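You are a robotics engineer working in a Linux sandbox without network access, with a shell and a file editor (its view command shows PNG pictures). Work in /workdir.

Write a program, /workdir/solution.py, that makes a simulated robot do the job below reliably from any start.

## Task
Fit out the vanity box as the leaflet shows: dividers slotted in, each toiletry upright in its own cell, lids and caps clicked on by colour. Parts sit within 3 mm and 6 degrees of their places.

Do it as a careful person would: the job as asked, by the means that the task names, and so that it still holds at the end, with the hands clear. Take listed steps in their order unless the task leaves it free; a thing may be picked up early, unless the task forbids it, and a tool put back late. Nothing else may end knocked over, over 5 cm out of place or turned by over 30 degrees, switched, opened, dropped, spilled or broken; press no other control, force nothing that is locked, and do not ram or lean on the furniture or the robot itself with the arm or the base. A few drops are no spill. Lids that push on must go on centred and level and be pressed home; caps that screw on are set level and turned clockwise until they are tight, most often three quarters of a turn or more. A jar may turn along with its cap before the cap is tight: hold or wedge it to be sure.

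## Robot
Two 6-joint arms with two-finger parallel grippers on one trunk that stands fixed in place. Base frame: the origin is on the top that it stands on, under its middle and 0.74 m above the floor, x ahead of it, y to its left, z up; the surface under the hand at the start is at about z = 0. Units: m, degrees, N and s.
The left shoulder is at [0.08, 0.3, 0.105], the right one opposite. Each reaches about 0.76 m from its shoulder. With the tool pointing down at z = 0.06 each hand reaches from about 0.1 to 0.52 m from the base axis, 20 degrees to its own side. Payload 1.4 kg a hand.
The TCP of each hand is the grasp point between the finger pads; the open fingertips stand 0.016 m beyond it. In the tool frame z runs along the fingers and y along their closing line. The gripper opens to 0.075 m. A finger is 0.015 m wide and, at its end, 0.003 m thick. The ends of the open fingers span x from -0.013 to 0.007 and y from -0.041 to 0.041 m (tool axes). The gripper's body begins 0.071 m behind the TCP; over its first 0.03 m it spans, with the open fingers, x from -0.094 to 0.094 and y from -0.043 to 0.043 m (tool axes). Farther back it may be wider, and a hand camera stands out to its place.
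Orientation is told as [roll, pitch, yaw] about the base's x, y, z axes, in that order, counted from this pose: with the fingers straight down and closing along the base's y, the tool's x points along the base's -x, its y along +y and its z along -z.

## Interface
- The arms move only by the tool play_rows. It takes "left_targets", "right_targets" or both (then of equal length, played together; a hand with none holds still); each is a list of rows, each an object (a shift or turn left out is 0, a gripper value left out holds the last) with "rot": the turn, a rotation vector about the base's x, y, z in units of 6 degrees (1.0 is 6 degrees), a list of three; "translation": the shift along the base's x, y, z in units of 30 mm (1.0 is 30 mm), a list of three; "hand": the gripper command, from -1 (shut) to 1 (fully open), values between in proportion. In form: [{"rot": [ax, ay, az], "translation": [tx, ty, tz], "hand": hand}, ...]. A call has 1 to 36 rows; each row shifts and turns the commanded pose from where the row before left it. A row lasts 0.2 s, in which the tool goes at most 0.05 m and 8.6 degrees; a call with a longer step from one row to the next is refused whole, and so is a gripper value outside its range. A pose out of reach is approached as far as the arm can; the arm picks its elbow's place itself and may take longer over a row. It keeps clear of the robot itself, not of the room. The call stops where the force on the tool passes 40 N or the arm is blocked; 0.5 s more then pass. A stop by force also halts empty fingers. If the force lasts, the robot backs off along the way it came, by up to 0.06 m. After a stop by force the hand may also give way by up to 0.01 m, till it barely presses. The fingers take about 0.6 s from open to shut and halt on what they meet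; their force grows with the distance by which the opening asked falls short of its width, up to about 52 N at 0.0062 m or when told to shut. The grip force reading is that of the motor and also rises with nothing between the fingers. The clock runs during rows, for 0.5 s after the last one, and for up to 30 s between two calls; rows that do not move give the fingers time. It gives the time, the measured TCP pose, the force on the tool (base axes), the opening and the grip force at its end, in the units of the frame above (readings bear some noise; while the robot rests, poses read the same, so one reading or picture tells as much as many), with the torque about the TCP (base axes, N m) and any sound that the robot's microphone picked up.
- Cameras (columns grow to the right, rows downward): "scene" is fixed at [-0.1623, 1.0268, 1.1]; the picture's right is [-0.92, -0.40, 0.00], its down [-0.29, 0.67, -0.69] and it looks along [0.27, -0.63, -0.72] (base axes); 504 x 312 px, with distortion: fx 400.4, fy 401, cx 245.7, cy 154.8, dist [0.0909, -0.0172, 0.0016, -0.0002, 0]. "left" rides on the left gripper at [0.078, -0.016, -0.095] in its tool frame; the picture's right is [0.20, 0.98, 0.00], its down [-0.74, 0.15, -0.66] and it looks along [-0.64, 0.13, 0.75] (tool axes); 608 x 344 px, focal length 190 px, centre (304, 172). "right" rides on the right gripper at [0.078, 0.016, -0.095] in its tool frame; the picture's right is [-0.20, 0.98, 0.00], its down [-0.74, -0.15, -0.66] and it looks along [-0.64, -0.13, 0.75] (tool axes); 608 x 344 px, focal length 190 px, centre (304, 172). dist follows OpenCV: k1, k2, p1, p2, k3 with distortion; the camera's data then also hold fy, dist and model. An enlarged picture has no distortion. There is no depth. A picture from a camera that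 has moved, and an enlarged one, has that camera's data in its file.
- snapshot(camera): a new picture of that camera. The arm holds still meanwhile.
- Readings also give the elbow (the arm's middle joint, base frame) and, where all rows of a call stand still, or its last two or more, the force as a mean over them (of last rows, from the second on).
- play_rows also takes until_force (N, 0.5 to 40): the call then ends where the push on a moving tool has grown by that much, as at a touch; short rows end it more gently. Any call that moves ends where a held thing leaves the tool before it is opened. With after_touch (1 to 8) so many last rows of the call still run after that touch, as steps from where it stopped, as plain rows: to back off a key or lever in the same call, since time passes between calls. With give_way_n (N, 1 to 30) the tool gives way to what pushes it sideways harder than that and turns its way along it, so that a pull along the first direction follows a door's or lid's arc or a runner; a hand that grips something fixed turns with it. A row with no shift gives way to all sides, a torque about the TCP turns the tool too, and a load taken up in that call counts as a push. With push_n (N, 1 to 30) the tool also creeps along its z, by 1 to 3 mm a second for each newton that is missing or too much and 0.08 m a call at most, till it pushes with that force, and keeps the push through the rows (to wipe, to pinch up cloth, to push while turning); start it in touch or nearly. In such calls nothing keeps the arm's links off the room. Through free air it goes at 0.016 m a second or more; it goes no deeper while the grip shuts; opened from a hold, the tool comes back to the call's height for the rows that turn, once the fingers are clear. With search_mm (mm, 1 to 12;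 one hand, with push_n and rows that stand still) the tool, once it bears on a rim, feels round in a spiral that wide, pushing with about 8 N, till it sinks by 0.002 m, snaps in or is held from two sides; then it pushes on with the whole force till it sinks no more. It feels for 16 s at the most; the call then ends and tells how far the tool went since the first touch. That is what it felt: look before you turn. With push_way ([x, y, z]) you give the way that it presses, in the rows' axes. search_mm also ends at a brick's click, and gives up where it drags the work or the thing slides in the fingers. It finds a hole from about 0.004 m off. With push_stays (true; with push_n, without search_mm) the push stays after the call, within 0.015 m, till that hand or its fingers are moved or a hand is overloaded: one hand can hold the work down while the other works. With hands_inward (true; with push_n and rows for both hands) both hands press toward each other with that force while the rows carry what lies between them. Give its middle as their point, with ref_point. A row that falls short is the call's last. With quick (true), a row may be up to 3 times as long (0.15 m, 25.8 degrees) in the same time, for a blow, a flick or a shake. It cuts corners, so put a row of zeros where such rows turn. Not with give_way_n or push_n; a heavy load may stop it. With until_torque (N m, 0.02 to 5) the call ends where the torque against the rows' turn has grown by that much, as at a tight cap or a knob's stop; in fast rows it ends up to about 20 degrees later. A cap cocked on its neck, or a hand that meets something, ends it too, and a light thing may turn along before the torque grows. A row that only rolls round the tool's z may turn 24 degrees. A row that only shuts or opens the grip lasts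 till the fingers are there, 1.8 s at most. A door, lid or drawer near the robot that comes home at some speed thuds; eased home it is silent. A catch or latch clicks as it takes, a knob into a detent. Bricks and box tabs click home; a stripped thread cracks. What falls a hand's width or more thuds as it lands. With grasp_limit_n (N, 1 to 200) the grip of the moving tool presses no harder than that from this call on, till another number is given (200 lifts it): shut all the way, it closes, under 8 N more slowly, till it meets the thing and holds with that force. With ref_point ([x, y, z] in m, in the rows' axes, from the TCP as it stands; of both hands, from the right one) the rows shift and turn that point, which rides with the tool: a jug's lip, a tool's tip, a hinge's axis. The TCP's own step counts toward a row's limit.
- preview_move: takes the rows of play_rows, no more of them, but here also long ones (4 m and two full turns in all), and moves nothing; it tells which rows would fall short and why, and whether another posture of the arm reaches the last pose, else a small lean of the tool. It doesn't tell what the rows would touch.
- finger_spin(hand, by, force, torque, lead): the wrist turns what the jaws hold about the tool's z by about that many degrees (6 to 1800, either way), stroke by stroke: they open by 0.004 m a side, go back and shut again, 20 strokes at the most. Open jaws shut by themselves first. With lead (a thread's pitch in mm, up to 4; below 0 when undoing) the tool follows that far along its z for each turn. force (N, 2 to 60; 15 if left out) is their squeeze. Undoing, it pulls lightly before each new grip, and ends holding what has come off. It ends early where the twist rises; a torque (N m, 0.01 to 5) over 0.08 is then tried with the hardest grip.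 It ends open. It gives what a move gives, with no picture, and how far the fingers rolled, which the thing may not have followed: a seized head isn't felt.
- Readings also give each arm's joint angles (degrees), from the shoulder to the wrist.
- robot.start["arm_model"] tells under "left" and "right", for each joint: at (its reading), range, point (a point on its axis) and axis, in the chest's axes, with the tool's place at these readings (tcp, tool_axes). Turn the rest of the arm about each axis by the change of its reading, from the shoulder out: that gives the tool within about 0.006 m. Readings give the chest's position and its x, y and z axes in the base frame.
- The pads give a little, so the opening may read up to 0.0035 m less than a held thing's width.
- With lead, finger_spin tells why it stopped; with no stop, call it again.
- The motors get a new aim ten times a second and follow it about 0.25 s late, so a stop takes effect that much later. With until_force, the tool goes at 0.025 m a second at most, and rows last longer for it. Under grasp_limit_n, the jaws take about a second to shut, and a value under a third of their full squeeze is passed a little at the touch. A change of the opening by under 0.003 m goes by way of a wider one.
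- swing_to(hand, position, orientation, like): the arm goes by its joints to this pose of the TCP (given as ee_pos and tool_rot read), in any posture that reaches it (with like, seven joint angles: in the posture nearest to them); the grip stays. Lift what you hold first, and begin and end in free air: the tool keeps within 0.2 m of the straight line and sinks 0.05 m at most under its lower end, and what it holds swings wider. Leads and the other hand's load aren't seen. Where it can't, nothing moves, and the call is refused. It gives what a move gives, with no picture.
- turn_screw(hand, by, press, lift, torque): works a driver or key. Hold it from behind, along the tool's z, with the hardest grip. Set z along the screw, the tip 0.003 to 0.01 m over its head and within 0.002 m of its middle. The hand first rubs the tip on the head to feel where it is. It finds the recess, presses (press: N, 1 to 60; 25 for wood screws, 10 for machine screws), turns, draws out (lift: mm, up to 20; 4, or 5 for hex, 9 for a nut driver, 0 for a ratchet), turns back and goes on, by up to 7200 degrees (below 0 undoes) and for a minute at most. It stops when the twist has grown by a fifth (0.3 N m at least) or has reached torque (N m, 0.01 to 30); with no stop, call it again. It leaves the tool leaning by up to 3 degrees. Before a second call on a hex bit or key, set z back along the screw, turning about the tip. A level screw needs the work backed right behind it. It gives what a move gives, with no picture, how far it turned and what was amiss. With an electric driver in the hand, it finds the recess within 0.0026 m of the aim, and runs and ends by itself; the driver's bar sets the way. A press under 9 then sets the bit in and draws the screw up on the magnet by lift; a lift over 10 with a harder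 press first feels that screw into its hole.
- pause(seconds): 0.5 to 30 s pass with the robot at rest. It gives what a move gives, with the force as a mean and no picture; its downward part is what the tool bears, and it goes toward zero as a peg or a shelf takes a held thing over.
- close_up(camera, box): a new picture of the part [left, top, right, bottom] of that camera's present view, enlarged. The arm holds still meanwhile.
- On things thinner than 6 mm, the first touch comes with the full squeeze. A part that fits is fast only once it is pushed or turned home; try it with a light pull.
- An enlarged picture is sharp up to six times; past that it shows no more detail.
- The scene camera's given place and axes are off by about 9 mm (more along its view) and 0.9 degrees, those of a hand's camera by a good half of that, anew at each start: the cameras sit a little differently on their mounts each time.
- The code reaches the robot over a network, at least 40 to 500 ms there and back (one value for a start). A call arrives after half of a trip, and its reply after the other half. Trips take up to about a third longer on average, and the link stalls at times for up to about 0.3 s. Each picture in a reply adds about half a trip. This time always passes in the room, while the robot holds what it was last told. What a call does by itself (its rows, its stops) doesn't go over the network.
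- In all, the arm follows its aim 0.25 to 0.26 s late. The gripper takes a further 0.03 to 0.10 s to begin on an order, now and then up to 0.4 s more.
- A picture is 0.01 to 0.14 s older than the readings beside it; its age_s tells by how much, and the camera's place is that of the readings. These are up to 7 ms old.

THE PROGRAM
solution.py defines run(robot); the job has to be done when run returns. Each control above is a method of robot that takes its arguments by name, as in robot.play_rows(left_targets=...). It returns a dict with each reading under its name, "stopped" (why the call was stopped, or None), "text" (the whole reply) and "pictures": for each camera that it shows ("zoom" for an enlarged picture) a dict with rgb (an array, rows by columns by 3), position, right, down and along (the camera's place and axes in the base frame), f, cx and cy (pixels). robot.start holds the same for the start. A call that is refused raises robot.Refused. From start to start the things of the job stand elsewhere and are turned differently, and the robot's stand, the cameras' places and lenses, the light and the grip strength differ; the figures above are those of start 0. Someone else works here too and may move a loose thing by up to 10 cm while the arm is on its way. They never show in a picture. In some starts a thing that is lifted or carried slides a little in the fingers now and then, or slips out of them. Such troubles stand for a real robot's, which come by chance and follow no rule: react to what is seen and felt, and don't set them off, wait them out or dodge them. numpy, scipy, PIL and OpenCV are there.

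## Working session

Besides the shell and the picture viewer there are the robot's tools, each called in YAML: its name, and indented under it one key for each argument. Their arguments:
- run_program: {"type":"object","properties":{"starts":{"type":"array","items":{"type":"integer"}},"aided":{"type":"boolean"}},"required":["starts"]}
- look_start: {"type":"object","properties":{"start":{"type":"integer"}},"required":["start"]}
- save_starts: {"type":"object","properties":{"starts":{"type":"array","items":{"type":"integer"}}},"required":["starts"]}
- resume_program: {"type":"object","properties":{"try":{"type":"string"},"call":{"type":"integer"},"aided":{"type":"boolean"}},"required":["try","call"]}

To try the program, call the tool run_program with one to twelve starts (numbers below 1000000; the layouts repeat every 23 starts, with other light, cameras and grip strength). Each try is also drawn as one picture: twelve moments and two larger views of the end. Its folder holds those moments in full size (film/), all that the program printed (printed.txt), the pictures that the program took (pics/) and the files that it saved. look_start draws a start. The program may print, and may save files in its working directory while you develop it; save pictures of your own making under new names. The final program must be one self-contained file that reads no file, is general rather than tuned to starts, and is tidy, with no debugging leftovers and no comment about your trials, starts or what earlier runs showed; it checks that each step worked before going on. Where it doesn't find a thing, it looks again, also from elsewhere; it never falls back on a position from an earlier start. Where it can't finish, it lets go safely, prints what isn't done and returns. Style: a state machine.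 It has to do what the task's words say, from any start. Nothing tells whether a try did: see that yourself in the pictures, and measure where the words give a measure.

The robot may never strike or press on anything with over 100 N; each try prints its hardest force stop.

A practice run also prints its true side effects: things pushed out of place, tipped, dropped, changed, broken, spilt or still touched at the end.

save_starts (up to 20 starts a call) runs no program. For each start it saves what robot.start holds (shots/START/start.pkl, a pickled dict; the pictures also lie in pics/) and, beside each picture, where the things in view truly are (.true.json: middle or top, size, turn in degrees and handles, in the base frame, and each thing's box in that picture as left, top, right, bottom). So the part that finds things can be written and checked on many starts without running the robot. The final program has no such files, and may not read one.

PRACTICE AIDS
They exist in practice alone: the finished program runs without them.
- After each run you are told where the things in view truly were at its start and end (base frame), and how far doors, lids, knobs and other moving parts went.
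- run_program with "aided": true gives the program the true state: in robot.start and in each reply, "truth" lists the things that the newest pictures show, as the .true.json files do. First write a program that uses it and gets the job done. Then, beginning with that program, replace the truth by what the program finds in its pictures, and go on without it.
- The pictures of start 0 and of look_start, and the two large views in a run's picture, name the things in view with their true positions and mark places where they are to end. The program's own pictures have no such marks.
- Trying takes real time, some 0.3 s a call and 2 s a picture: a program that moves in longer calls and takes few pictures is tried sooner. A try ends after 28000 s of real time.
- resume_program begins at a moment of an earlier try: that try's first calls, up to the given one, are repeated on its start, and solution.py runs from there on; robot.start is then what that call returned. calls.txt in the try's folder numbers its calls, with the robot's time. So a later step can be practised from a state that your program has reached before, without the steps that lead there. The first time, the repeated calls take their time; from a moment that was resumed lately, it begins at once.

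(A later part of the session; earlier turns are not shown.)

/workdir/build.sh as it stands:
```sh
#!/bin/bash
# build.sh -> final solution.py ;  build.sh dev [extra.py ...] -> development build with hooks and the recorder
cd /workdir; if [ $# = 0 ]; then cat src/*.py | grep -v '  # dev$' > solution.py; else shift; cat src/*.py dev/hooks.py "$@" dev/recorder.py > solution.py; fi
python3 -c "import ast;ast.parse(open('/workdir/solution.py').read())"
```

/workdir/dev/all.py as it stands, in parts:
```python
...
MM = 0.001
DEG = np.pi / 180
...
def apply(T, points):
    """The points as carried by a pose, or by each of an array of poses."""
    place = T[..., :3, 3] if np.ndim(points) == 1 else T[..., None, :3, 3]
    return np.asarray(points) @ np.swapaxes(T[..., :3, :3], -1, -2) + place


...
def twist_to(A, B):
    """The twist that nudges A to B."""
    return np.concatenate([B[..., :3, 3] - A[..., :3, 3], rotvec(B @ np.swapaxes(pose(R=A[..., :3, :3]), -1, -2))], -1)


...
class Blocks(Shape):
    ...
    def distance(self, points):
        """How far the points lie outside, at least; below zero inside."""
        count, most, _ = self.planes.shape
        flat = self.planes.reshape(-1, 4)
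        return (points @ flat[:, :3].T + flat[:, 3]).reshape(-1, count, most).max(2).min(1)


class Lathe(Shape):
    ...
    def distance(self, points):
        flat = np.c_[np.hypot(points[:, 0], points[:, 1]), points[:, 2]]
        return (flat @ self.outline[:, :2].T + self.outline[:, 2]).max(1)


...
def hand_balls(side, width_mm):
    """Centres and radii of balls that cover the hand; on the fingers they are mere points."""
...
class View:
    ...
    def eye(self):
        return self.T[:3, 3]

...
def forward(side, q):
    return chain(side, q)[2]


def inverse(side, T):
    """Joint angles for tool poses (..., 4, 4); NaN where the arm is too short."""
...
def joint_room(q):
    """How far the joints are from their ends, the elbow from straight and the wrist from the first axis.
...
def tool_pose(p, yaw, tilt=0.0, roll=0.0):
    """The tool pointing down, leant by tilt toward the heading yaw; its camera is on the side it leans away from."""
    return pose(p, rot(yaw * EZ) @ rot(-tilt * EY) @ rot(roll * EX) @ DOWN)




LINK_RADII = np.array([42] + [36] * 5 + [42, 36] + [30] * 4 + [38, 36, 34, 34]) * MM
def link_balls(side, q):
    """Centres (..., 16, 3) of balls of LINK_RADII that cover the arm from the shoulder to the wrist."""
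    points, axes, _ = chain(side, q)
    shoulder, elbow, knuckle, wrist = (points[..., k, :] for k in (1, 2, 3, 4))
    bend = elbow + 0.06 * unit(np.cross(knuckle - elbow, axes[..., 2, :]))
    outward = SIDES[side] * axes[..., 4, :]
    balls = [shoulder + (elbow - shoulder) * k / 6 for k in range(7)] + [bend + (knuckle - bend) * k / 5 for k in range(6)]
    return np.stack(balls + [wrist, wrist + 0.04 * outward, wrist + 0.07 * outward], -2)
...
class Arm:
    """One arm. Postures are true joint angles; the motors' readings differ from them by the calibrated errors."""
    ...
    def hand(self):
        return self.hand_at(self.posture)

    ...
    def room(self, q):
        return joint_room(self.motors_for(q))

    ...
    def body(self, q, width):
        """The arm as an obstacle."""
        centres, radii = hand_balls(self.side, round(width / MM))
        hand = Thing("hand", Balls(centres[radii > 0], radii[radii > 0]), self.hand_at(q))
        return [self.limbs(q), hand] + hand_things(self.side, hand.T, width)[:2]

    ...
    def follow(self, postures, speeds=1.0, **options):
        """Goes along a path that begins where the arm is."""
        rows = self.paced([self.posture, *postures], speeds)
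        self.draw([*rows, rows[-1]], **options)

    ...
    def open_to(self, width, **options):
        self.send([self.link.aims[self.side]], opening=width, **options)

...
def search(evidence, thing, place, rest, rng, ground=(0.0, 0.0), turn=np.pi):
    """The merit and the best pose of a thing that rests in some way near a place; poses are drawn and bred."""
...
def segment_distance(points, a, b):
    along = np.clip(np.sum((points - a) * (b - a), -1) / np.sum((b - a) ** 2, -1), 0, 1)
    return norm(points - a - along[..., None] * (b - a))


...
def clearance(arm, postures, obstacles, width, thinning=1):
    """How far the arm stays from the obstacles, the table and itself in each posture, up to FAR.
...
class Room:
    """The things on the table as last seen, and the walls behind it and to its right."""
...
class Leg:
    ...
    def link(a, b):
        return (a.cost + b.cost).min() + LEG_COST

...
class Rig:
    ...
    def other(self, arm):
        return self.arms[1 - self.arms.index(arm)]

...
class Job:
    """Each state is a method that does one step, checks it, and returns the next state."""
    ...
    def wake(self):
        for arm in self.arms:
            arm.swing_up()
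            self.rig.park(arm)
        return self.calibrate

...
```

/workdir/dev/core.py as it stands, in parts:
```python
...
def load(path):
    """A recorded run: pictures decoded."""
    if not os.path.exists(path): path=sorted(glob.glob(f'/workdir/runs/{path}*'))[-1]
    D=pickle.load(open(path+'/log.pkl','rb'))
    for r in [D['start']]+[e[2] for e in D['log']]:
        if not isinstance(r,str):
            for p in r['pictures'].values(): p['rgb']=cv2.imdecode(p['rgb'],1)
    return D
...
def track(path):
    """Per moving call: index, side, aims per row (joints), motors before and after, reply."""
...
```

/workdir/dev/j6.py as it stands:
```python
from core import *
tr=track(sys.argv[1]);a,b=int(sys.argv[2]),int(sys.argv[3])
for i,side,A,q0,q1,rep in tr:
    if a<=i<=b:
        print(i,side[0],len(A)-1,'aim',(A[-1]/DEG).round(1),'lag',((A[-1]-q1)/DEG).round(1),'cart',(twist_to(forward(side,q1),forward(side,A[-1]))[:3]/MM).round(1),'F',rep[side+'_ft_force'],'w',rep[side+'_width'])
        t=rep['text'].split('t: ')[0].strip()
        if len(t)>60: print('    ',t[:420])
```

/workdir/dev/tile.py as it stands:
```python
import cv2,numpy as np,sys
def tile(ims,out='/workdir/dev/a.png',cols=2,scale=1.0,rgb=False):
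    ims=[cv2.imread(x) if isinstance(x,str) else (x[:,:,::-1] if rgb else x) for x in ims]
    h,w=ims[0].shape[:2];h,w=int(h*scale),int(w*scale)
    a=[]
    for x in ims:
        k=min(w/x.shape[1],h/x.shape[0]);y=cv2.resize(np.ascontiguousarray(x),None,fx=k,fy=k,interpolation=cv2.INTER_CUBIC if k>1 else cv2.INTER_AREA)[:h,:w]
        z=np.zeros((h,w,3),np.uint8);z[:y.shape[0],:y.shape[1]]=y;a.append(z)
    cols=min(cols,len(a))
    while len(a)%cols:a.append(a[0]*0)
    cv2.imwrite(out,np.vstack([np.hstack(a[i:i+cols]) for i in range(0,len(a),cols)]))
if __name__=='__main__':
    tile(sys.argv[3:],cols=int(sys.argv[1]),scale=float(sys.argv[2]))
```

```bash
cd /workdir/dev; python3 j6.py 021_start14 205 247; echo; grep -n -B8 -A1 "== recover" ../runs/021_start22/say.txt | grep -v register | cut -c1-150 | head -70
```

```text
205 r 18 aim [  1.1 -42.3 111.9  75.   91.2   1.7] lag [-0.7  0.   0.2  0.5 -0.2 -0.2] cart [-2.1 -1.7 -2.3] F [1.4, -1.8, 2.3] w 0.053
206 l 27 aim [11.6 44.8 49.9 39.9 89.2 -2.2] lag [ 0.1 -1.2 -1.  -0.7 -0.1  0. ] cart [ 4.9 -2.2 20.3] F [-3.4, 0.3, -3.6] w 0.0749
208 l 1 aim [11.6 44.8 49.9 39.9 89.2 -2.2] lag [ 0.1 -1.4  0.6 -1.  -0.1 -0. ] cart [ 1.3 -1.2 12.3] F [-0.8, 0.6, -2.0] w 0.0608
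209 l 13 aim [11.3 45.7 70.4 18.  88.8 -2.3] lag [-0.1  0.6  1.3 -1.3 -0.3 -0.1] cart [ -1.4   0.8 -11.5] F [-0.6, 0.8, 1.4] w 0.0608
210 l 1 aim [11.3 45.7 70.4 18.  88.8 -2.3] lag [-0.1  0.6  1.2 -1.3 -0.3 -0.1] cart [ -1.4   0.8 -11.3] F [0.6, 0.6, 2.2] w 0.0608
211 l 7 aim [11.5 42.2 60.2 29.6 89.1 -2.1] lag [ 0.1 -1.4  0.   0.1  0.1  0. ] cart [-0.4 -0.3 14.1] F [0.1, 0.5, -3.1] w 0.0608
212 l 10 aim [11.3 41.6 58.  33.6 89.4 -2.2] lag [-0.  -1.4  1.1 -1.   0.3 -0. ] cart [-0.3  1.1  8.4] F [6.0, -0.5, 0.5] w 0.0749
214 l 1 aim [11.3 41.6 58.  33.6 89.4 -2.2] lag [ 0.  -1.3  1.1 -1.   0.4 -0. ] cart [-0.2  1.1  8.3] F [6.3, -0.1, 1.4] w 0.0608
215 l 10 aim [10.9 45.6 71.7 18.4 88.8 -2.5] lag [-0.3  0.9  0.5 -0.5 -0.3 -0.3] cart [ -0.8   3.1 -10.9] F [0.1, -1.3, 2.4] w 0.0608
216 l 1 aim [10.7 45.9 71.7 18.  88.8 -2.6] lag [-0.3  0.8  0.4 -0.8 -0.2 -0.3] cart [ 0.4  2.4 -8.7] F [-1.5, -0.3, 1.9] w 0.0608
217 l 1 aim [10.7 45.8 71.7 17.6 88.5 -2.6] lag [-0.3  0.5  0.6 -1.3 -0.4 -0.1] cart [ 1.5  1.2 -6.1] F [-1.6, 0.1, 1.6] w 0.0608
218 l 1 aim [10.7 45.8 71.7 17.2 88.2 -2.6] lag [-0.2  0.6  0.4 -0.9 -0.5 -0.1] cart [ 1.1  0.7 -6.2] F [-9.6, 0.5, -0.7] w 0.0608
219 l 1 aim [10.7 45.8 71.7 17.2 88.2 -2.6] lag [-0.2  0.6  0.3 -0.8 -0.2  0. ] cart [ 1.   1.1 -6.4] F [-0.1, -0.2, 2.0] w 0.0421
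220 l 5 aim [10.7 42.6 67.6 22.2 88.2 -2.6] lag [-0.2 -1.9 -0.4 -0.4 -0.3 -0. ] cart [ 4.6  0.3 23.3] F [0.5, -1.2, -4.2] w 0.0421
221 l 30 aim [56.5 58.2 32.  45.2 92.7  2.6] lag [ 0.3  0.4 -0.4 -1.1  0.6  0.3] cart [ 0.6 -5.2  0.5] F [0.3, 2.0, 0.4] w 0.0417
224 l 11 aim [56.6 48.8 51.  30.7 92.9  1.4] lag [ 0.3 -2.   1.  -2.3  0.7 -0.2] cart [ 1.5 -4.8 20. ] F [6.1, -7.5, 0.5] w 0.0417
225 l 1 aim [56.6 48.7 51.  30.6 93.   1.4] lag [ 0.4 -1.7  0.3 -1.5  0.9 -0.1] cart [ 1.3 -4.4 20.5] F [6.3, -7.1, 1.2] w 0.0417
226 l 1 aim [56.6 48.7 50.9 30.2 93.   1.3] lag [ 0.3 -1.7  0.2 -1.4  0.8 -0.3] cart [ 1.5 -4.3 20.6] F [4.8, -7.7, -0.2] w 0.0417
227 l 5 aim [56.6 51.  53.9 27.4 93.2  2.3] lag [ 0.3  0.1  0.9 -2.1  0.9  0.6] cart [ 1.2 -4.  -1.9] F [1.1, -0.2, 1.0] w 0.0417
228 l 5 aim [56.6 51.4 57.6 23.3 93.2  2.3] lag [ 0.2  0.8 -0.4 -0.9  0.8  0.5] cart [ 1.9 -3.7 -2.9] F [-2.8, 4.9, 1.2] w 0.0417
231 l 6 aim [56.4 49.9 48.6 32.8 93.   2.1] lag [ 0.1 -1.  -1.2  0.1  0.5  0.2] cart [ 2.  -3.1 19.3] F [1.9, -2.6, -2.6] w 0.0417
232 l 7 aim [56.9 49.9 45.8 34.5 93.8  1.3] lag [ 0.3 -1.7  0.5 -1.8  0.6 -0.2] cart [ 1.1 -4.4 19.2] F [5.2, -6.2, 0.2] w 0.0417
235 l 5 aim [56.2 48.9 50.4 30.9 92.2  2.2] lag [-0.1 -1.6  0.1 -1.5 -0.4  0.5] cart [ 2.5 -4.4 20.3] F [4.1, -7.8, 1.1] w 0.0417
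236 l 5 aim [56.2 50.4 53.5 27.7 92.   2.3] lag [-0.1  0.   0.7 -1.9 -0.4  0.4] cart [ 2.2 -3.4 -0. ] F [0.7, -1.6, 1.8] w 0.0417
237 l 1 aim [56.4 49.9 52.2 28.7 92.4  2. ] lag [-0.1 -0.5 -0.5 -0.9 -0.1  0.2] cart [ 3.1 -3.7 10.8] F [0.3, -0.6, -2.2] w 0.0417
238 l 7 aim [56.4 52.3 40.1 39.4 92.3  1.9] lag [ 0.1  0.7 -1.6  0.2 -0.   0.1] cart [ 1.2 -3.5  2.5] F [-5.9, 7.1, -3.0] w 0.0417
239 l 5 aim [57.  50.6 44.4 35.5 93.4  1.4] lag [ 0.4 -0.9 -0.  -1.3  0.5 -0.1] cart [ 0.2 -4.8 13.1] F [0.8, 0.6, -1.9] w 0.0417
242 l 6 aim [56.3 49.  50.4 31.  92.1  2.3] lag [-0.1 -1.7  0.5 -1.7 -0.3  0.5] cart [ 2.4 -3.8 18.6] F [5.4, -7.4, 0.6] w 0.0417
243 l 5 aim [56.2 49.2 54.4 27.1 92.1  2.1] lag [-0.1 -1.  -0.1 -1.2 -0.3  0.3] cart [ 3.  -3.8 14.9] F [3.7, -6.1, 0.4] w 0.0417
244 l 5 aim [56.2 51.4 58.1 23.  92.2  2.1] lag [-0.1  0.4  0.7 -1.9 -0.2  0.3] cart [ 2.6 -2.5 -3.7] F [-0.1, -1.0, 1.1] w 0.0417
247 l 7 aim [56.2 50.6 48.1 33.2 92.1  2. ] lag [-0.1 -0.6 -1.3  0.2 -0.2  0.2] cart [ 2.1 -2.8 15.2] F [-3.8, 6.1, -5.0] w 0.0417

10-[84] long divider right final [4.5 1.2 1.2] lean 8 [-2.  0. 32.]
11-[86] recognise ['0.91/660/0.16/t1']
12-[86] off plan [-1.4 -1.3 -0.2 -0.6 -0.  -0.1]
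13-[86] == grasp t=305
14-[92] grasp miss [ 0.4  0.5  1.2 -0.2 -0.3 -0.3] opening 23
15-[93] width -0.9
16-[94] == carry t=316
17-[96] == slot_in t=325
18:[101] == recover t=333
19-[103] == carry t=336
--
120-[230] line up 41 [ 0.1 -0.5  0.5  0.  -0.5 -0.2]
123-[232] held ['0.77/1539'] [-0.  -0.  -0.1  0.1  0.1  0. ]
124-[233] line up 40 [-0.4 -0.2  0.5 -0.4 -0.1 -0.1]
126-[235] held ['0.84/956'] [-0.8 -0.  -0.   0.4 -1.9  0.2]
127-[235] lowered 26 [36.1 29.8] [ 2.   0.6 32.8  0.1 -0.2  0.2]
128:[235] == recover t=531
129-[238] == carry t=536
--
148-[262] == check t=568
151-[267] inspect ['0.60/2164']
152-[267] check True [ 0.2 -0.1 -0.1 -0.1 -0.   0.2] TRUE [-1.   0.3  0.5]
153-[267] == choose t=569
154-[267] == approach t=569
155-[267] rose water bottle left final [6.  1.6 1.5] lean 35 [-6.  0. 49.]
156:[269] == recover t=580
157-[272] == choose t=585
--
164-[277] width -1.2
165-[278] == carry t=597
166-[279] == stand_in t=604
168-[281] held ['0.38/702'] [-0.5  0.   0.1 -0.1 -0.1  0.1]
169-[288] line up 40 [-3.3  6.3 -9.7 -0.4 -2.  -3.3]
171-[292] held ['0.17/422'] [-1.8 -0.2  2.5  0.5 -0.2 -0.3]
172:[292] == recover t=617
173-[294] == carry t=621
174-[295] == stand_in t=623
176-[297] held ['0.28/738'] [ 0.  -0.1 -0.7 -0.  -0.4  0. ]
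177:[297] == recover t=623
178:[299] == recover t=627
179:[301] == recover t=630
180:[303] == recover t=633
181-[305] == carry t=635
182-[306] == stand_in t=638
184-[308] held ['0.27/725'] [ 2.8 -2.  -7.   1.2  3.2 -0.8]
185:[308] == recover t=638
```

```bash
cd /workdir/dev; cat > j7.py <<'EOT'
from core import *
import re
for f in sorted(glob.glob('/workdir/runs/%s*/log.pkl'%sys.argv[1])):
    for i,side,A,q0,q1,rep in track(f.split('/')[-2]):
        m=re.search(r'can: row (\d+) \((.*)\)',rep['text'])
        if m: k=int(m[1]);print(f.split('/')[-2],i,side[0],'of',len(A)-1,m[2][:110],(A[k]/DEG).round(0),(forward(side,A[k])[:3,3]/MM).round())
EOT
python3 j7.py 021; python3 j7.py 016 | head -20; python3 j6.py 021_start22 279 303
```

```text
021_start1 89 l of 6 row 2: the arm would meet the robot's body; short by 0.006 m and 2.0 degrees [ 18. -49. 129.  86.  81. -73.] [158. 286. 142.]
021_start1 92 l of 18 row 14: the arm would meet the robot's body; short by 0.009 m and 0.0 degrees [ 17. -38. 145.  73.  81. -75.] [157. 286.  53.]
021_start1 95 l of 8 row 1: joint 4 at its end (1 is at the shoulder); short by 0.01 m and 1.0 degrees [ 15. -44. 133.  84.  80. -75.] [160. 287. 117.]
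021_start1 121 l of 13 row 4: joint 4 at its end (1 is at the shoulder); short by 0.008 m and 2.0 degrees [  9. -19. 116.  85.  80. -82.] [230. 287. 139.]
021_start1 122 l of 14 row 1: joint 4 at its end (1 is at the shoulder); short by 0.007 m and 3.0 degrees [-10. -34. 117.  82.  83. -88.] [225. 352. 179.]
021_start1 123 l of 26 row 2: joint 4 at its end (1 is at the shoulder); short by 0.012 m and 4.0 degrees [ -4. -24. 113.  84.  85. -77.] [234. 339. 168.]
021_start1 124 l of 36 row 1: joint 4 at its end (1 is at the shoulder); short by 0.006 m and 4.0 degrees [ 42. -14. 105.  77.  86.  29.] [194. 132. 178.]
021_start1 126 l of 15 row 11: joint 6 at its end (1 is at the shoulder); short by 0.006 m and 7.0 degrees [-11. -22. 129.  61.  55. -21.] [251. 253. 113.]
021_start1 128 l of 16 row 1: joint 6 at its end (1 is at the shoulder); short by 0.005 m and 7.0 degrees [ -3.  -9. 125.  64.  55. -59.] [265. 247.  83.]
021_start22 98 l of 27 row 15: the arm would meet the other arm; short by 0.014 m and 1.0 degrees [ 78.  33.  40.  86. 128.  95.] [ 224. -144.  242.]
021_start22 99 l of 11 row 1: joint 4 at its end (1 is at the shoulder); short by 0.038 m and 1.0 degrees [ 78.  26.  61.  70. 129.  95.] [ 226. -144.  205.]
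021_start22 100 l of 11 row 1: joint 4 at its end (1 is at the shoulder); short by 0.008 m and 2.0 degrees [ 79.  29.  48.  80. 133.  98.] [ 230. -145.  245.]
021_start22 101 l of 14 row 1: joint 4 at its end (1 is at the shoulder); short by 0.023 m and 8.0 degrees [ 80.  15.  83.  50. 139. 100.] [ 234. -139.  206.]
021_start22 102 l of 4 row 1: joint 4 at its end (1 is at the shoulder); short by 0.022 m and 8.0 degrees [ 80.  16.  87.  43. 141. 104.] [ 241. -147.  187.]
021_start22 269 l of 21 row 12: the arm can't take that pose from this posture; short by 0.005 m and 2.0 degrees [ 21.  47.  29.  69.  73. -31.] [555.  81. 187.]
021_start22 270 l of 2 row 1: the arm can't take that pose from this posture; short by 0.031 m and 3.0 degrees [ 21.  45.  37.  64.  74. -31.] [558.  78. 166.]
016_start8 179 r of 15 row 9: the arm would meet the other arm; short by 0.025 m and 2.0 degrees [ 59. -11.  95.  54. 118.  29.] [283. -46. 252.]
016_start8 181 l of 8 row 1: the arm would meet the other arm; short by 0.004 m and 2.0 degrees [ 48.  32.  65.  75.  85. -39.] [345.   6. 111.]
016_start8 214 l of 8 row 1: joint 4 at its end (1 is at the shoulder); short by 0.031 m and 4.0 degrees [ 44.  25.  51.  86.  82. -42.] [350.  26. 225.]
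016_start8 222 l of 8 row 1: joint 4 at its end (1 is at the shoulder); short by 0.009 m and 2.0 degrees [ 43.  25.  49.  86.  80. -44.] [355.  26. 234.]
016_start8 227 l of 8 row 1: joint 4 at its end (1 is at the shoulder); short by 0.01 m and 2.0 degrees [ 43.  24.  50.  86.  80. -44.] [354.  27. 234.]
016_start8 232 l of 8 row 1: joint 4 at its end (1 is at the shoulder); short by 0.009 m and 2.0 degrees [ 43.  23.  51.  85.  79. -44.] [351.  26. 235.]
279 l 30 aim [ 63.6  31.5  68.7  54.  119.3  44.5] lag [ 1.   1.8 -4.5  1.7  2.3  1.8] cart [  2.8 -11.9  11. ] F [3.0, -6.1, 0.3] w 0.0418
282 l 5 aim [ 62.6  34.3  69.7  55.  118.9  44.7] lag [ 0.3  4.1 -5.4  2.6  1.5  1.2] cart [ 6.5 -9.4 -4.6] F [-2.9, 3.7, 0.4] w 0.0418
283 l 5 aim [ 62.4  34.3  69.7  55.  117.8  43.7] lag [ 0.1  3.9 -5.   2.4  0.7  0.6] cart [ 5.6 -8.7 -5.3] F [-3.5, 3.5, -0.7] w 0.0418
284 l 2 aim [ 62.2  34.3  69.7  55.  118.4  44.2] lag [ 0.5  3.9 -5.   2.5  1.3  1.1] cart [ 4.2 -9.5 -5.1] F [0.5, 1.1, 1.7] w 0.0418
285 l 5 aim [ 63.   34.3  69.7  55.  118.6  44.3] lag [ 0.8  3.7 -5.   2.6  1.   1.2] cart [  0.4 -11.1  -4. ] F [-3.2, 7.8, -2.8] w 0.0418
286 l 1 aim [ 63.1  32.7  72.8  50.7 118.6  43.2] lag [ 0.8  2.2 -3.9  1.3  1.1  0.6] cart [  1.7 -11.9   3.3] F [2.5, -3.2, 0.6] w 0.0418
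287 l 1 aim [ 63.1  29.7  74.9  48.6 118.5  42.1] lag [ 0.6  1.3 -3.8  0.7  1.   0.1] cart [  3.7 -12.6  11.2] F [4.1, -7.5, 1.1] w 0.0418
288 l 1 aim [ 63.1  29.7  76.9  46.3 118.5  39.8] lag [ 0.6  1.7 -4.1  1.3  1.   0.2] cart [  3.6 -11.6   9.2] F [3.8, -9.7, 1.8] w 0.0418
289 l 6 aim [ 62.3  34.5  72.9  51.6 117.4  44.1] lag [ 0.3  3.4 -5.4  3.6  0.7  1.2] cart [ 2.9 -7.8 -1. ] F [-2.8, 6.0, -2.1] w 0.0418
290 l 5 aim [ 62.7  35.   76.8  46.4 118.3  44.2] lag [ 0.5  3.3 -4.   1.4  1.3  1. ] cart [  4.5 -10.   -4.9] F [0.8, 1.1, 1.7] w 0.0418
293 l 1 aim [ 62.6  32.9  79.7  46.1 117.6  43.8] lag [ 0.5  2.2 -3.1  3.1  0.6  0.6] cart [-1.9 -2.1 -3.7] F [3.0, -7.2, 1.5] w 0.0418
294 l 6 aim [ 62.4  29.9  73.3  53.4 117.5  43.6] lag [ 0.5  1.7 -5.1  4.4  1.   0.6] cart [-0.1 -3.9 10.7] F [-0.4, -1.7, -2.6] w 0.0418
295 l 7 aim [ 62.8  33.7  68.3  56.3 118.5  44. ] lag [ 0.7  3.2 -4.   1.5  1.7  1. ] cart [ 3.6 -9.7 -3.2] F [0.4, 0.0, 1.2] w 0.0418
298 l 1 aim [ 62.5  31.8  71.1  56.  118.   43.6] lag [ 0.6  2.1 -4.3  2.5  1.1  0.8] cart [ 1.8 -8.1  5.4] F [-0.5, -0.1, -0.6] w 0.0418
299 l 7 aim [ 62.3  32.3  63.8  64.7 117.9  43.3] lag [ 0.5  3.1 -6.3  3.5  1.   0.5] cart [ 3.6 -9.7  7.1] F [-2.7, 5.0, -3.9] w 0.0418
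300 l 1 aim [ 62.3  30.3  68.9  62.4 118.1  43.4] lag [ 0.5  1.9 -4.7  2.1  1.1  0.7] cart [ 3.8 -9.7  9.4] F [2.4, -7.6, 1.6] w 0.0418
301 l 5 aim [ 62.2  30.8  66.8  66.7 118.1  43.3] lag [ 0.5  2.5 -5.4  3.1  1.1  0.6] cart [ 3.6 -8.1  8.2] F [-0.6, 1.8, -2.4] w 0.0418
302 l 1 aim [ 62.2  29.6  71.1  64.8 118.2  43.3] lag [ 0.6  1.9 -4.6  2.1  1.3  0.6] cart [ 4.2 -9.6  9.3] F [-1.3, 2.2, -3.1] w 0.0418
303 l 5 aim [ 62.1  29.9  69.1  69.1 118.1  43.2] lag [ 0.5  2.2 -5.1  3.   1.2  0.6] cart [ 3.3 -7.7  8.8] F [-1.9, 1.9, -3.7] w 0.0418
```

```bash
cd /workdir/dev; rm -f a.png; cat > v1.py <<'EOT'
from core import *
# v1.py RUN CALL... : the pictures of these calls
D=load(sys.argv[1]);off=D.get('offset',0)
ims=[cv2.cvtColor(list(D['log'][int(c)-1-off][2]['pictures'].values())[0]['rgb'],cv2.COLOR_RGB2BGR) for c in sys.argv[2:]]
while len(ims)%2: ims.append(0*ims[0])
cv2.imwrite('a.png',np.vstack([np.hstack(ims[i:i+2]) for i in range(0,len(ims),2)]))
EOT
python3 v1.py 021_start14 213 223 229 230
```

```text
(no output)
```

View /workdir/dev/a.png

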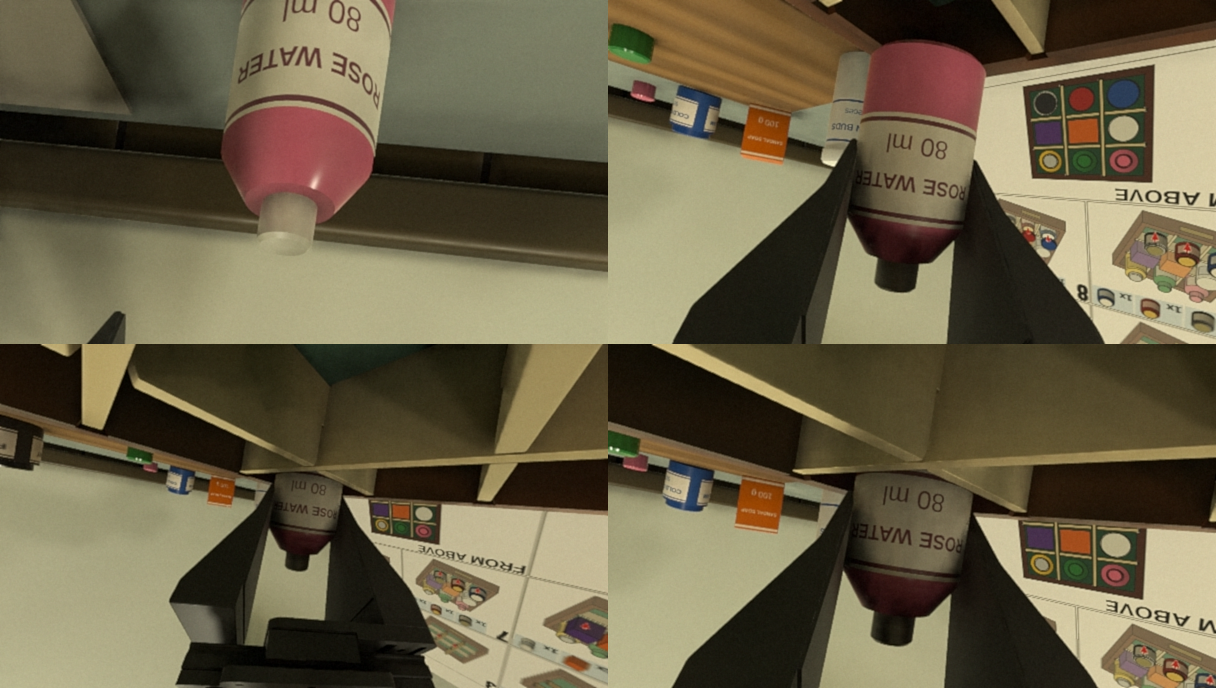

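```bash
cd /workdir && cat > dev/xb.py <<'EOT'


def run(robot):
    import re
    job = Job(robot); job.wake(); rng = np.random.default_rng(int(robot.start['left_ee_pos'][2] * 1e4))
    L, R = job.arms; room = job.room; room.unsure = False
    def preview(arm, qs):
        aims = np.array([arm.link.aims[arm.side], *forward(arm.side, qs)])
        rows = [{"translation": (s[:3] / 0.03).tolist(), "rot": (s[3:] / (6 * DEG)).tolist()} for s in twist_to(aims[:-1], aims[1:])]
        return robot.preview_move(**{arm.side + '_targets': rows})['text']
    def probe(arm, obstacles, n, tag, lo, hi):
        Q = rng.uniform([-100, -75, 25, 100, 40, -110], [110, 60, 172, 235, 140, 110], (40000, 6)) * DEG
        Q[:, 3] -= Q[:, 1] + Q[:, 2]; Q = Q[joint_room(Q) > 3 * DEG]
        T = forward(arm.side, Q); Q = Q[(T[:, 2, 3] > 0.02) & (T[:, 2, 3] < 0.35) & (T[:, 0, 3] > -0.02)][:6000]
        c = np.concatenate([clearance(arm, q, obstacles, arm.width, 3) for q in np.array_split(Q, 30)]); Q = Q[(c > lo) & (c < hi)][:n]
        for q in Q:
            s = np.r_[np.linspace(0, 0.6, 11)[1:], np.linspace(0.6, 1, 27)[1:]]
            qs = arm.motors + (q - arm.motors) * s[:, None]
            try: text = preview(arm, qs)
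            except robot.Refused as e: text = 'REFUSED ' + str(e)
            NOTES.append(dict(tag=tag, side=arm.side, qs=qs, text=text, other=job.rig.other(arm).motors, width=arm.width, ow=job.rig.other(arm).width))
    L.open_to(0.05)
    probe(L, room.stands, 260, 'body', -0.02, 0.02)
    R.open_to(0.03)
    for p, yaw, tilt in (((0.33, -0.05, 0.2), 40, 25), ((0.28, -0.12, 0.17), -40, 5), ((0.36, 0.05, 0.22), 60, 40), ((0.3, -0.15, 0.2), 110, 0)):
        q = inverse('right', tool_pose(p, yaw * DEG, tilt * DEG))
        if joint_room(q) < 0.03: print('skip', p); continue
        R.follow([q]); probe(L, R.body(R.motors, R.width), 70, 'other', -0.03, 0.02)
    print(NOTES[0]['text'][:600]); print(NOTES[-1]['text'][:600])
EOT
./build.sh dev dev/xb.py
```

```text
(no output)
```

run_program:
  starts: [3]

```text
start 3: the program ran to its end; ended at 66 s after 479 calls; force stops 0; side effects: none; picture: runs/022_start3/film.png
truly, at the start (base frame, m): vanity box middle [0.317, 0.007, 0.023], turned 96.0 degrees; long divider middle [0.163, 0.285, 0.025], turned -90.0 degrees; short divider middle [0.263, 0.285, 0.025], turned -90.0 degrees; long divider middle [0.213, 0.285, 0.025], turned -90.0 degrees; short divider middle [0.313, 0.285, 0.025], turned -90.0 degrees; rose water bottle middle [0.434, 0.505, 0.042], turned -82.0 degrees; hair oil bottle middle [0.415, 0.169, 0.055], turned -44.0 degrees; talc tin middle [0.508, 0.411, 0.051], turned 159.0 degrees; cotton bud tub middle [0.392, -0.396, 0.048], turned -164.0 degrees; sandal soap carton middle [0.247, -0.16, 0.038], turned 171.0 degrees; henna carton middle [0.254, -0.35, 0.046], turned 128.0 degrees; cold cream pot middle [0.141, -0.007, 0.028], turned 69.0 degrees; balm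 pot middle [0.045, -0.45, 0.028], turned 104.0 degrees; face clay pot middle [0.47, -0.322, 0.032], turned 84.0 degrees; rose water cap middle [0.278, -0.46, 0.014], turned -143.0 degrees; hair oil cap middle [0.25, -0.264, 0.018], turned -109.0 degrees
truly, at the end (base frame, m): vanity box middle [0.317, 0.007, 0.023], turned 96.0 degrees; long divider middle [0.163, 0.285, 0.025], turned -90.0 degrees; short divider middle [0.263, 0.285, 0.025], turned -90.0 degrees; long divider middle [0.213, 0.285, 0.025], turned -90.0 degrees; short divider middle [0.313, 0.285, 0.025], turned -90.0 degrees; rose water bottle middle [0.434, 0.505, 0.042], turned -82.0 degrees; hair oil bottle middle [0.415, 0.169, 0.055], turned -44.0 degrees; talc tin middle [0.508, 0.411, 0.051], turned 159.0 degrees; cotton bud tub middle [0.392, -0.396, 0.048], turned -164.0 degrees; sandal soap carton middle [0.247, -0.16, 0.038], turned 171.0 degrees; henna carton middle [0.254, -0.35, 0.046], turned 128.0 degrees; cold cream pot middle [0.141, -0.007, 0.028], turned 69.0 degrees; balm pot middle [0.045, -0.45, 0.028], turned 104.0 degrees; face clay pot middle [0.47, -0.322, 0.032], turned 84.0 degrees; rose water cap middle [0.278, -0.46, 0.014], turned -143.0 degrees; hair oil cap middle [0.25, -0.264, 0.018], turned -109.0 degrees
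skip (0.3, -0.15, 0.2)
every row is in reach
left hand would fall short: row 9, 10, 11, 12, 13, 14, 15, 16, 17, 18, 19, 20, 21, 22, 23, 24, 25, 26, 27, 28, 29, 30, 31, 32, 33, 34, 35, 36 (row 9: the arm would meet the other arm; short by 0.016 m and 2.0 degrees; no clear posture reaches the last pose from here; it does with the tool turned by [-9.0, -16.0, 24.0] degrees about the base axes)
calls 479 pics 0 real 183 cpu 2
```

```bash
cd /workdir/dev; cat > g1.py <<'EOT'
from core import *
import re,collections
D=pickle.load(open('/workdir/runs/022_start3/log.pkl','rb'));N=D['notes']
room=Room(None,None)
class A:
    def __init__(s,side): s.side,s.base=side,np.eye(4)
    hand_at=lambda s,q:forward(s.side,q)
    limbs=Arm.limbs;body=Arm.body
L,R=A('left'),A('right')
def parts(q,w,obs):
    c,r=hand_balls('left',round(w/MM));hand=apply(L.hand_at(q),c);links=link_balls('left',q)
    own=(segment_distance(hand,links[:,:1],links[:,6:7])-r).min(1)-0.04
    cam=segment_distance(hand[:,-1],links[:,7],links[:,12])-0.045
    g=lambda b,s,o:np.array([min((t.distance(x)-s).min() for t in o) for x in b])
    return np.array([g(hand,r,[o]) for o in obs]+[g(links[:,7:],LINK_RADII[7:],[o]) for o in obs]+[own,cam]).T/MM
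if __name__=='__main__':
  print(collections.Counter((n['tag'],(re.search(r'\(row \d+: ([^;]*)',n['text']) or [0,n['text'][:30]])[1]) for n in N))
  for tag in ('body','other'):
    B=[];F=[]
    for n in N:
        if n['tag']!=tag: continue
        obs=room.stands[:4] if tag=='body' else R.body(n['other'],n['ow'])[:2]
        m=re.search(r'\(row (\d+): ([^;]*)',n['text'])
        if m and 'meet' in m[2]:
            k=int(m[1])-1;P=parts(n['qs'][[max(k-1,0),k]],n['width'],obs);B.append((P[1].min(),P[0].min(),P[1].argmin(),k,n['qs'][k]/DEG))
        elif not m: P=parts(n['qs'][10:],n['width'],obs);F.append((P.min(),P.min(0).argmin()))
    B.sort(key=lambda b:-b[0]);print(tag,'blocked',len(B),'free',len(F))
    for b in B[:22]: print(np.round(b[:4]),b[4].round())
    for j in range(10):
        x=[b[0] for b in B if b[2]==j];f=[a for a,b in F if b==j]
        if x or f: print(j,'blocked n',len(x),np.percentile(x,[10,50,90,100]).round() if x else '','free n',len(f),np.percentile(f,[0,10,50]).round() if f else '')
EOT
python3 g1.py
```

```text
Counter({('body', 'every row is in reach'): 211, ('other', 'every row is in reach'): 129, ('other', 'the arm would meet the other arm'): 49, ('body', "the arm would meet the robot's body"): 42, ('other', "the arm would meet the robot's body"): 32, ('body', 'the arm would meet the other arm'): 7})
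body blocked 49 free 211
[84. 90.  5. 27.] [71. 35. 90. 22. 49. 96.]
[80. 85.  5. 33.] [ 71.  52.  66.  18. 137.  69.]
[80. 86.  5. 24.] [ 72.  40.  65.  10. 129. -62.]
[56. 62.  5. 29.] [ 77.  42.  49.  74. 116. -42.]
[43. 50.  5. 30.] [ 79.  35.  36.  46.  95. -19.]
[43. 49.  4. 33.] [ 78.  38. 119. -48. 131.  90.]
[41. 38.  1. 33.] [ 78.  23. 101.  27.  80.  66.]
[36. 40.  3. 28.] [ 52. -55. 164.   9.  63.   8.]
[34. 36.  3. 27.] [-40. -38. 162.  13. 118. -31.]
[34. 41.  5. 30.] [ 81.  45.  36.  42. 115. -37.]
[32. 39.  5. 32.] [ 81.  45.  40.  50.  88. -97.]
[27. 29.  3. 24.] [-53. -12. 144.  65. 116. -59.]
[15. 15.  8. 29.] [ 90. -35. 149.  52.  97. -37.]
[15. 18.  8. 33.] [-66. -67. 166.  41. 135.  62.]
[13. 14.  8. 35.] [ 30. -32. 154.  60.  62.  91.]
[ 9.  9.  8. 34.] [-93.  -1. 144.  79.  47. 104.]
[ 7.  8.  8. 25.] [-16.   2. 149.  65.  53.  13.]
[ 7. 11.  1. 34.] [ 85. -33. 152.  28.  59. -29.]
[ 6.  8.  8. 16.] [ 75. -48. 140.  76.  95.  73.]
[ 5.  7.  8. 13.] [ 33. -44. 139.  78.  66.   7.]
[4. 6. 8. 8.] [  4. -49. 143.  44.  69. -29.]
[ 4.  5.  8. 13.] [ 23. -29. 140.  79.  67.  31.]
0 blocked n 1 [-4. -4. -4. -4.] free n 3 [ 8. 19. 63.]
1 blocked n 3 [-7.  7. 34. 41.] free n 31 [-22. -14.  -0.]
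3 blocked n 3 [29. 34. 36. 36.] free n 25 [19. 24. 72.]
4 blocked n 1 [43. 43. 43. 43.] free n 2 [62. 65. 76.]
5 blocked n 7 [33. 56. 82. 84.] free n 34 [-15.  -9.   7.]
6 blocked n 0  free n 21 [27. 38. 65.]
7 blocked n 0  free n 4 [ 71.  80. 109.]
8 blocked n 34 [-6.  0.  9. 15.] free n 55 [-17.   1.  17.]
9 blocked n 0  free n 36 [ 97. 108. 127.]
other blocked 81 free 129
[103.  95.   1.  28.] [ 95.   5. 126.  23. 133.  26.]
[95. 88.  3. 30.] [ 85.  -5. 147. -36.  73.  -3.]
[71. 74.  4. 31.] [ 103.  -30.  165.   -1.  121. -102.]
[38. 37.  4. 29.] [ 78. -32. 156.  15. 109. -16.]
[37. 35.  0. 32.] [ 95.  18. 120. -18. 115.  27.]
[27. 29.  3. 27.] [ 32.   8. 112.  63. 101.  55.]
[22. 26.  3. 29.] [38. 42. 63. 26. 53. 19.]
[20. 25.  3. 33.] [ 29.  46.  42.  13.  56. -92.]
[19. 19.  4. 31.] [102.  -3. 119.  83. 135.  23.]
[18. 26.  3. 15.] [ 38.  28.  77.   9. 106.  25.]
[16. 18.  3. 17.] [ 32.  -7. 121.  39. 120. -45.]
[14. 14.  4. 25.] [ 53. -54. 162.  41.  49.  19.]
[12. 29.  3.  9.] [ 29.  -1. 119.   6. 102.  33.]
[12. 17.  3. 10.] [ 29.   3. 106.  17. 118. -38.]
[12. 13.  3. 23.] [40. 25. 79. 54. 71.  8.]
[11. 16.  3. 35.] [ 39.  22.  77.  67. 124. -25.]
[10. 10.  4. 28.] [ 25. -55. 152.  33.  71.   7.]
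[ 8. 11.  3. 15.] [40. 21. 90.  9. 79. -5.]
[ 8.  9.  4. 15.] [-35. -10. 150.  61.  63.  29.]
[ 8.  8.  4. 31.] [-17. -26. 149.  63. 114. -40.]
[ 7.  9.  4. 30.] [ 58. -45. 151.  68. 124. -75.]
[ 7.  9.  4. 21.] [ 78. -56. 149.  59.  83.  40.]
0 blocked n 6 [-17.  -6.  18.  37.] free n 0 
1 blocked n 20 [-31. -11.  -5. 103.] free n 15 [-35. -29. -13.]
2 blocked n 6 [-29.  -5.   3.   4.] free n 3 [-1.  1.  8.]
3 blocked n 20 [-7. 10. 22. 95.] free n 14 [ 4.  9. 54.]
4 blocked n 29 [-11.   5.  15.  71.] free n 63 [-19.  -0.  38.]
5 blocked n 0  free n 34 [ 90. 100. 131.]
```

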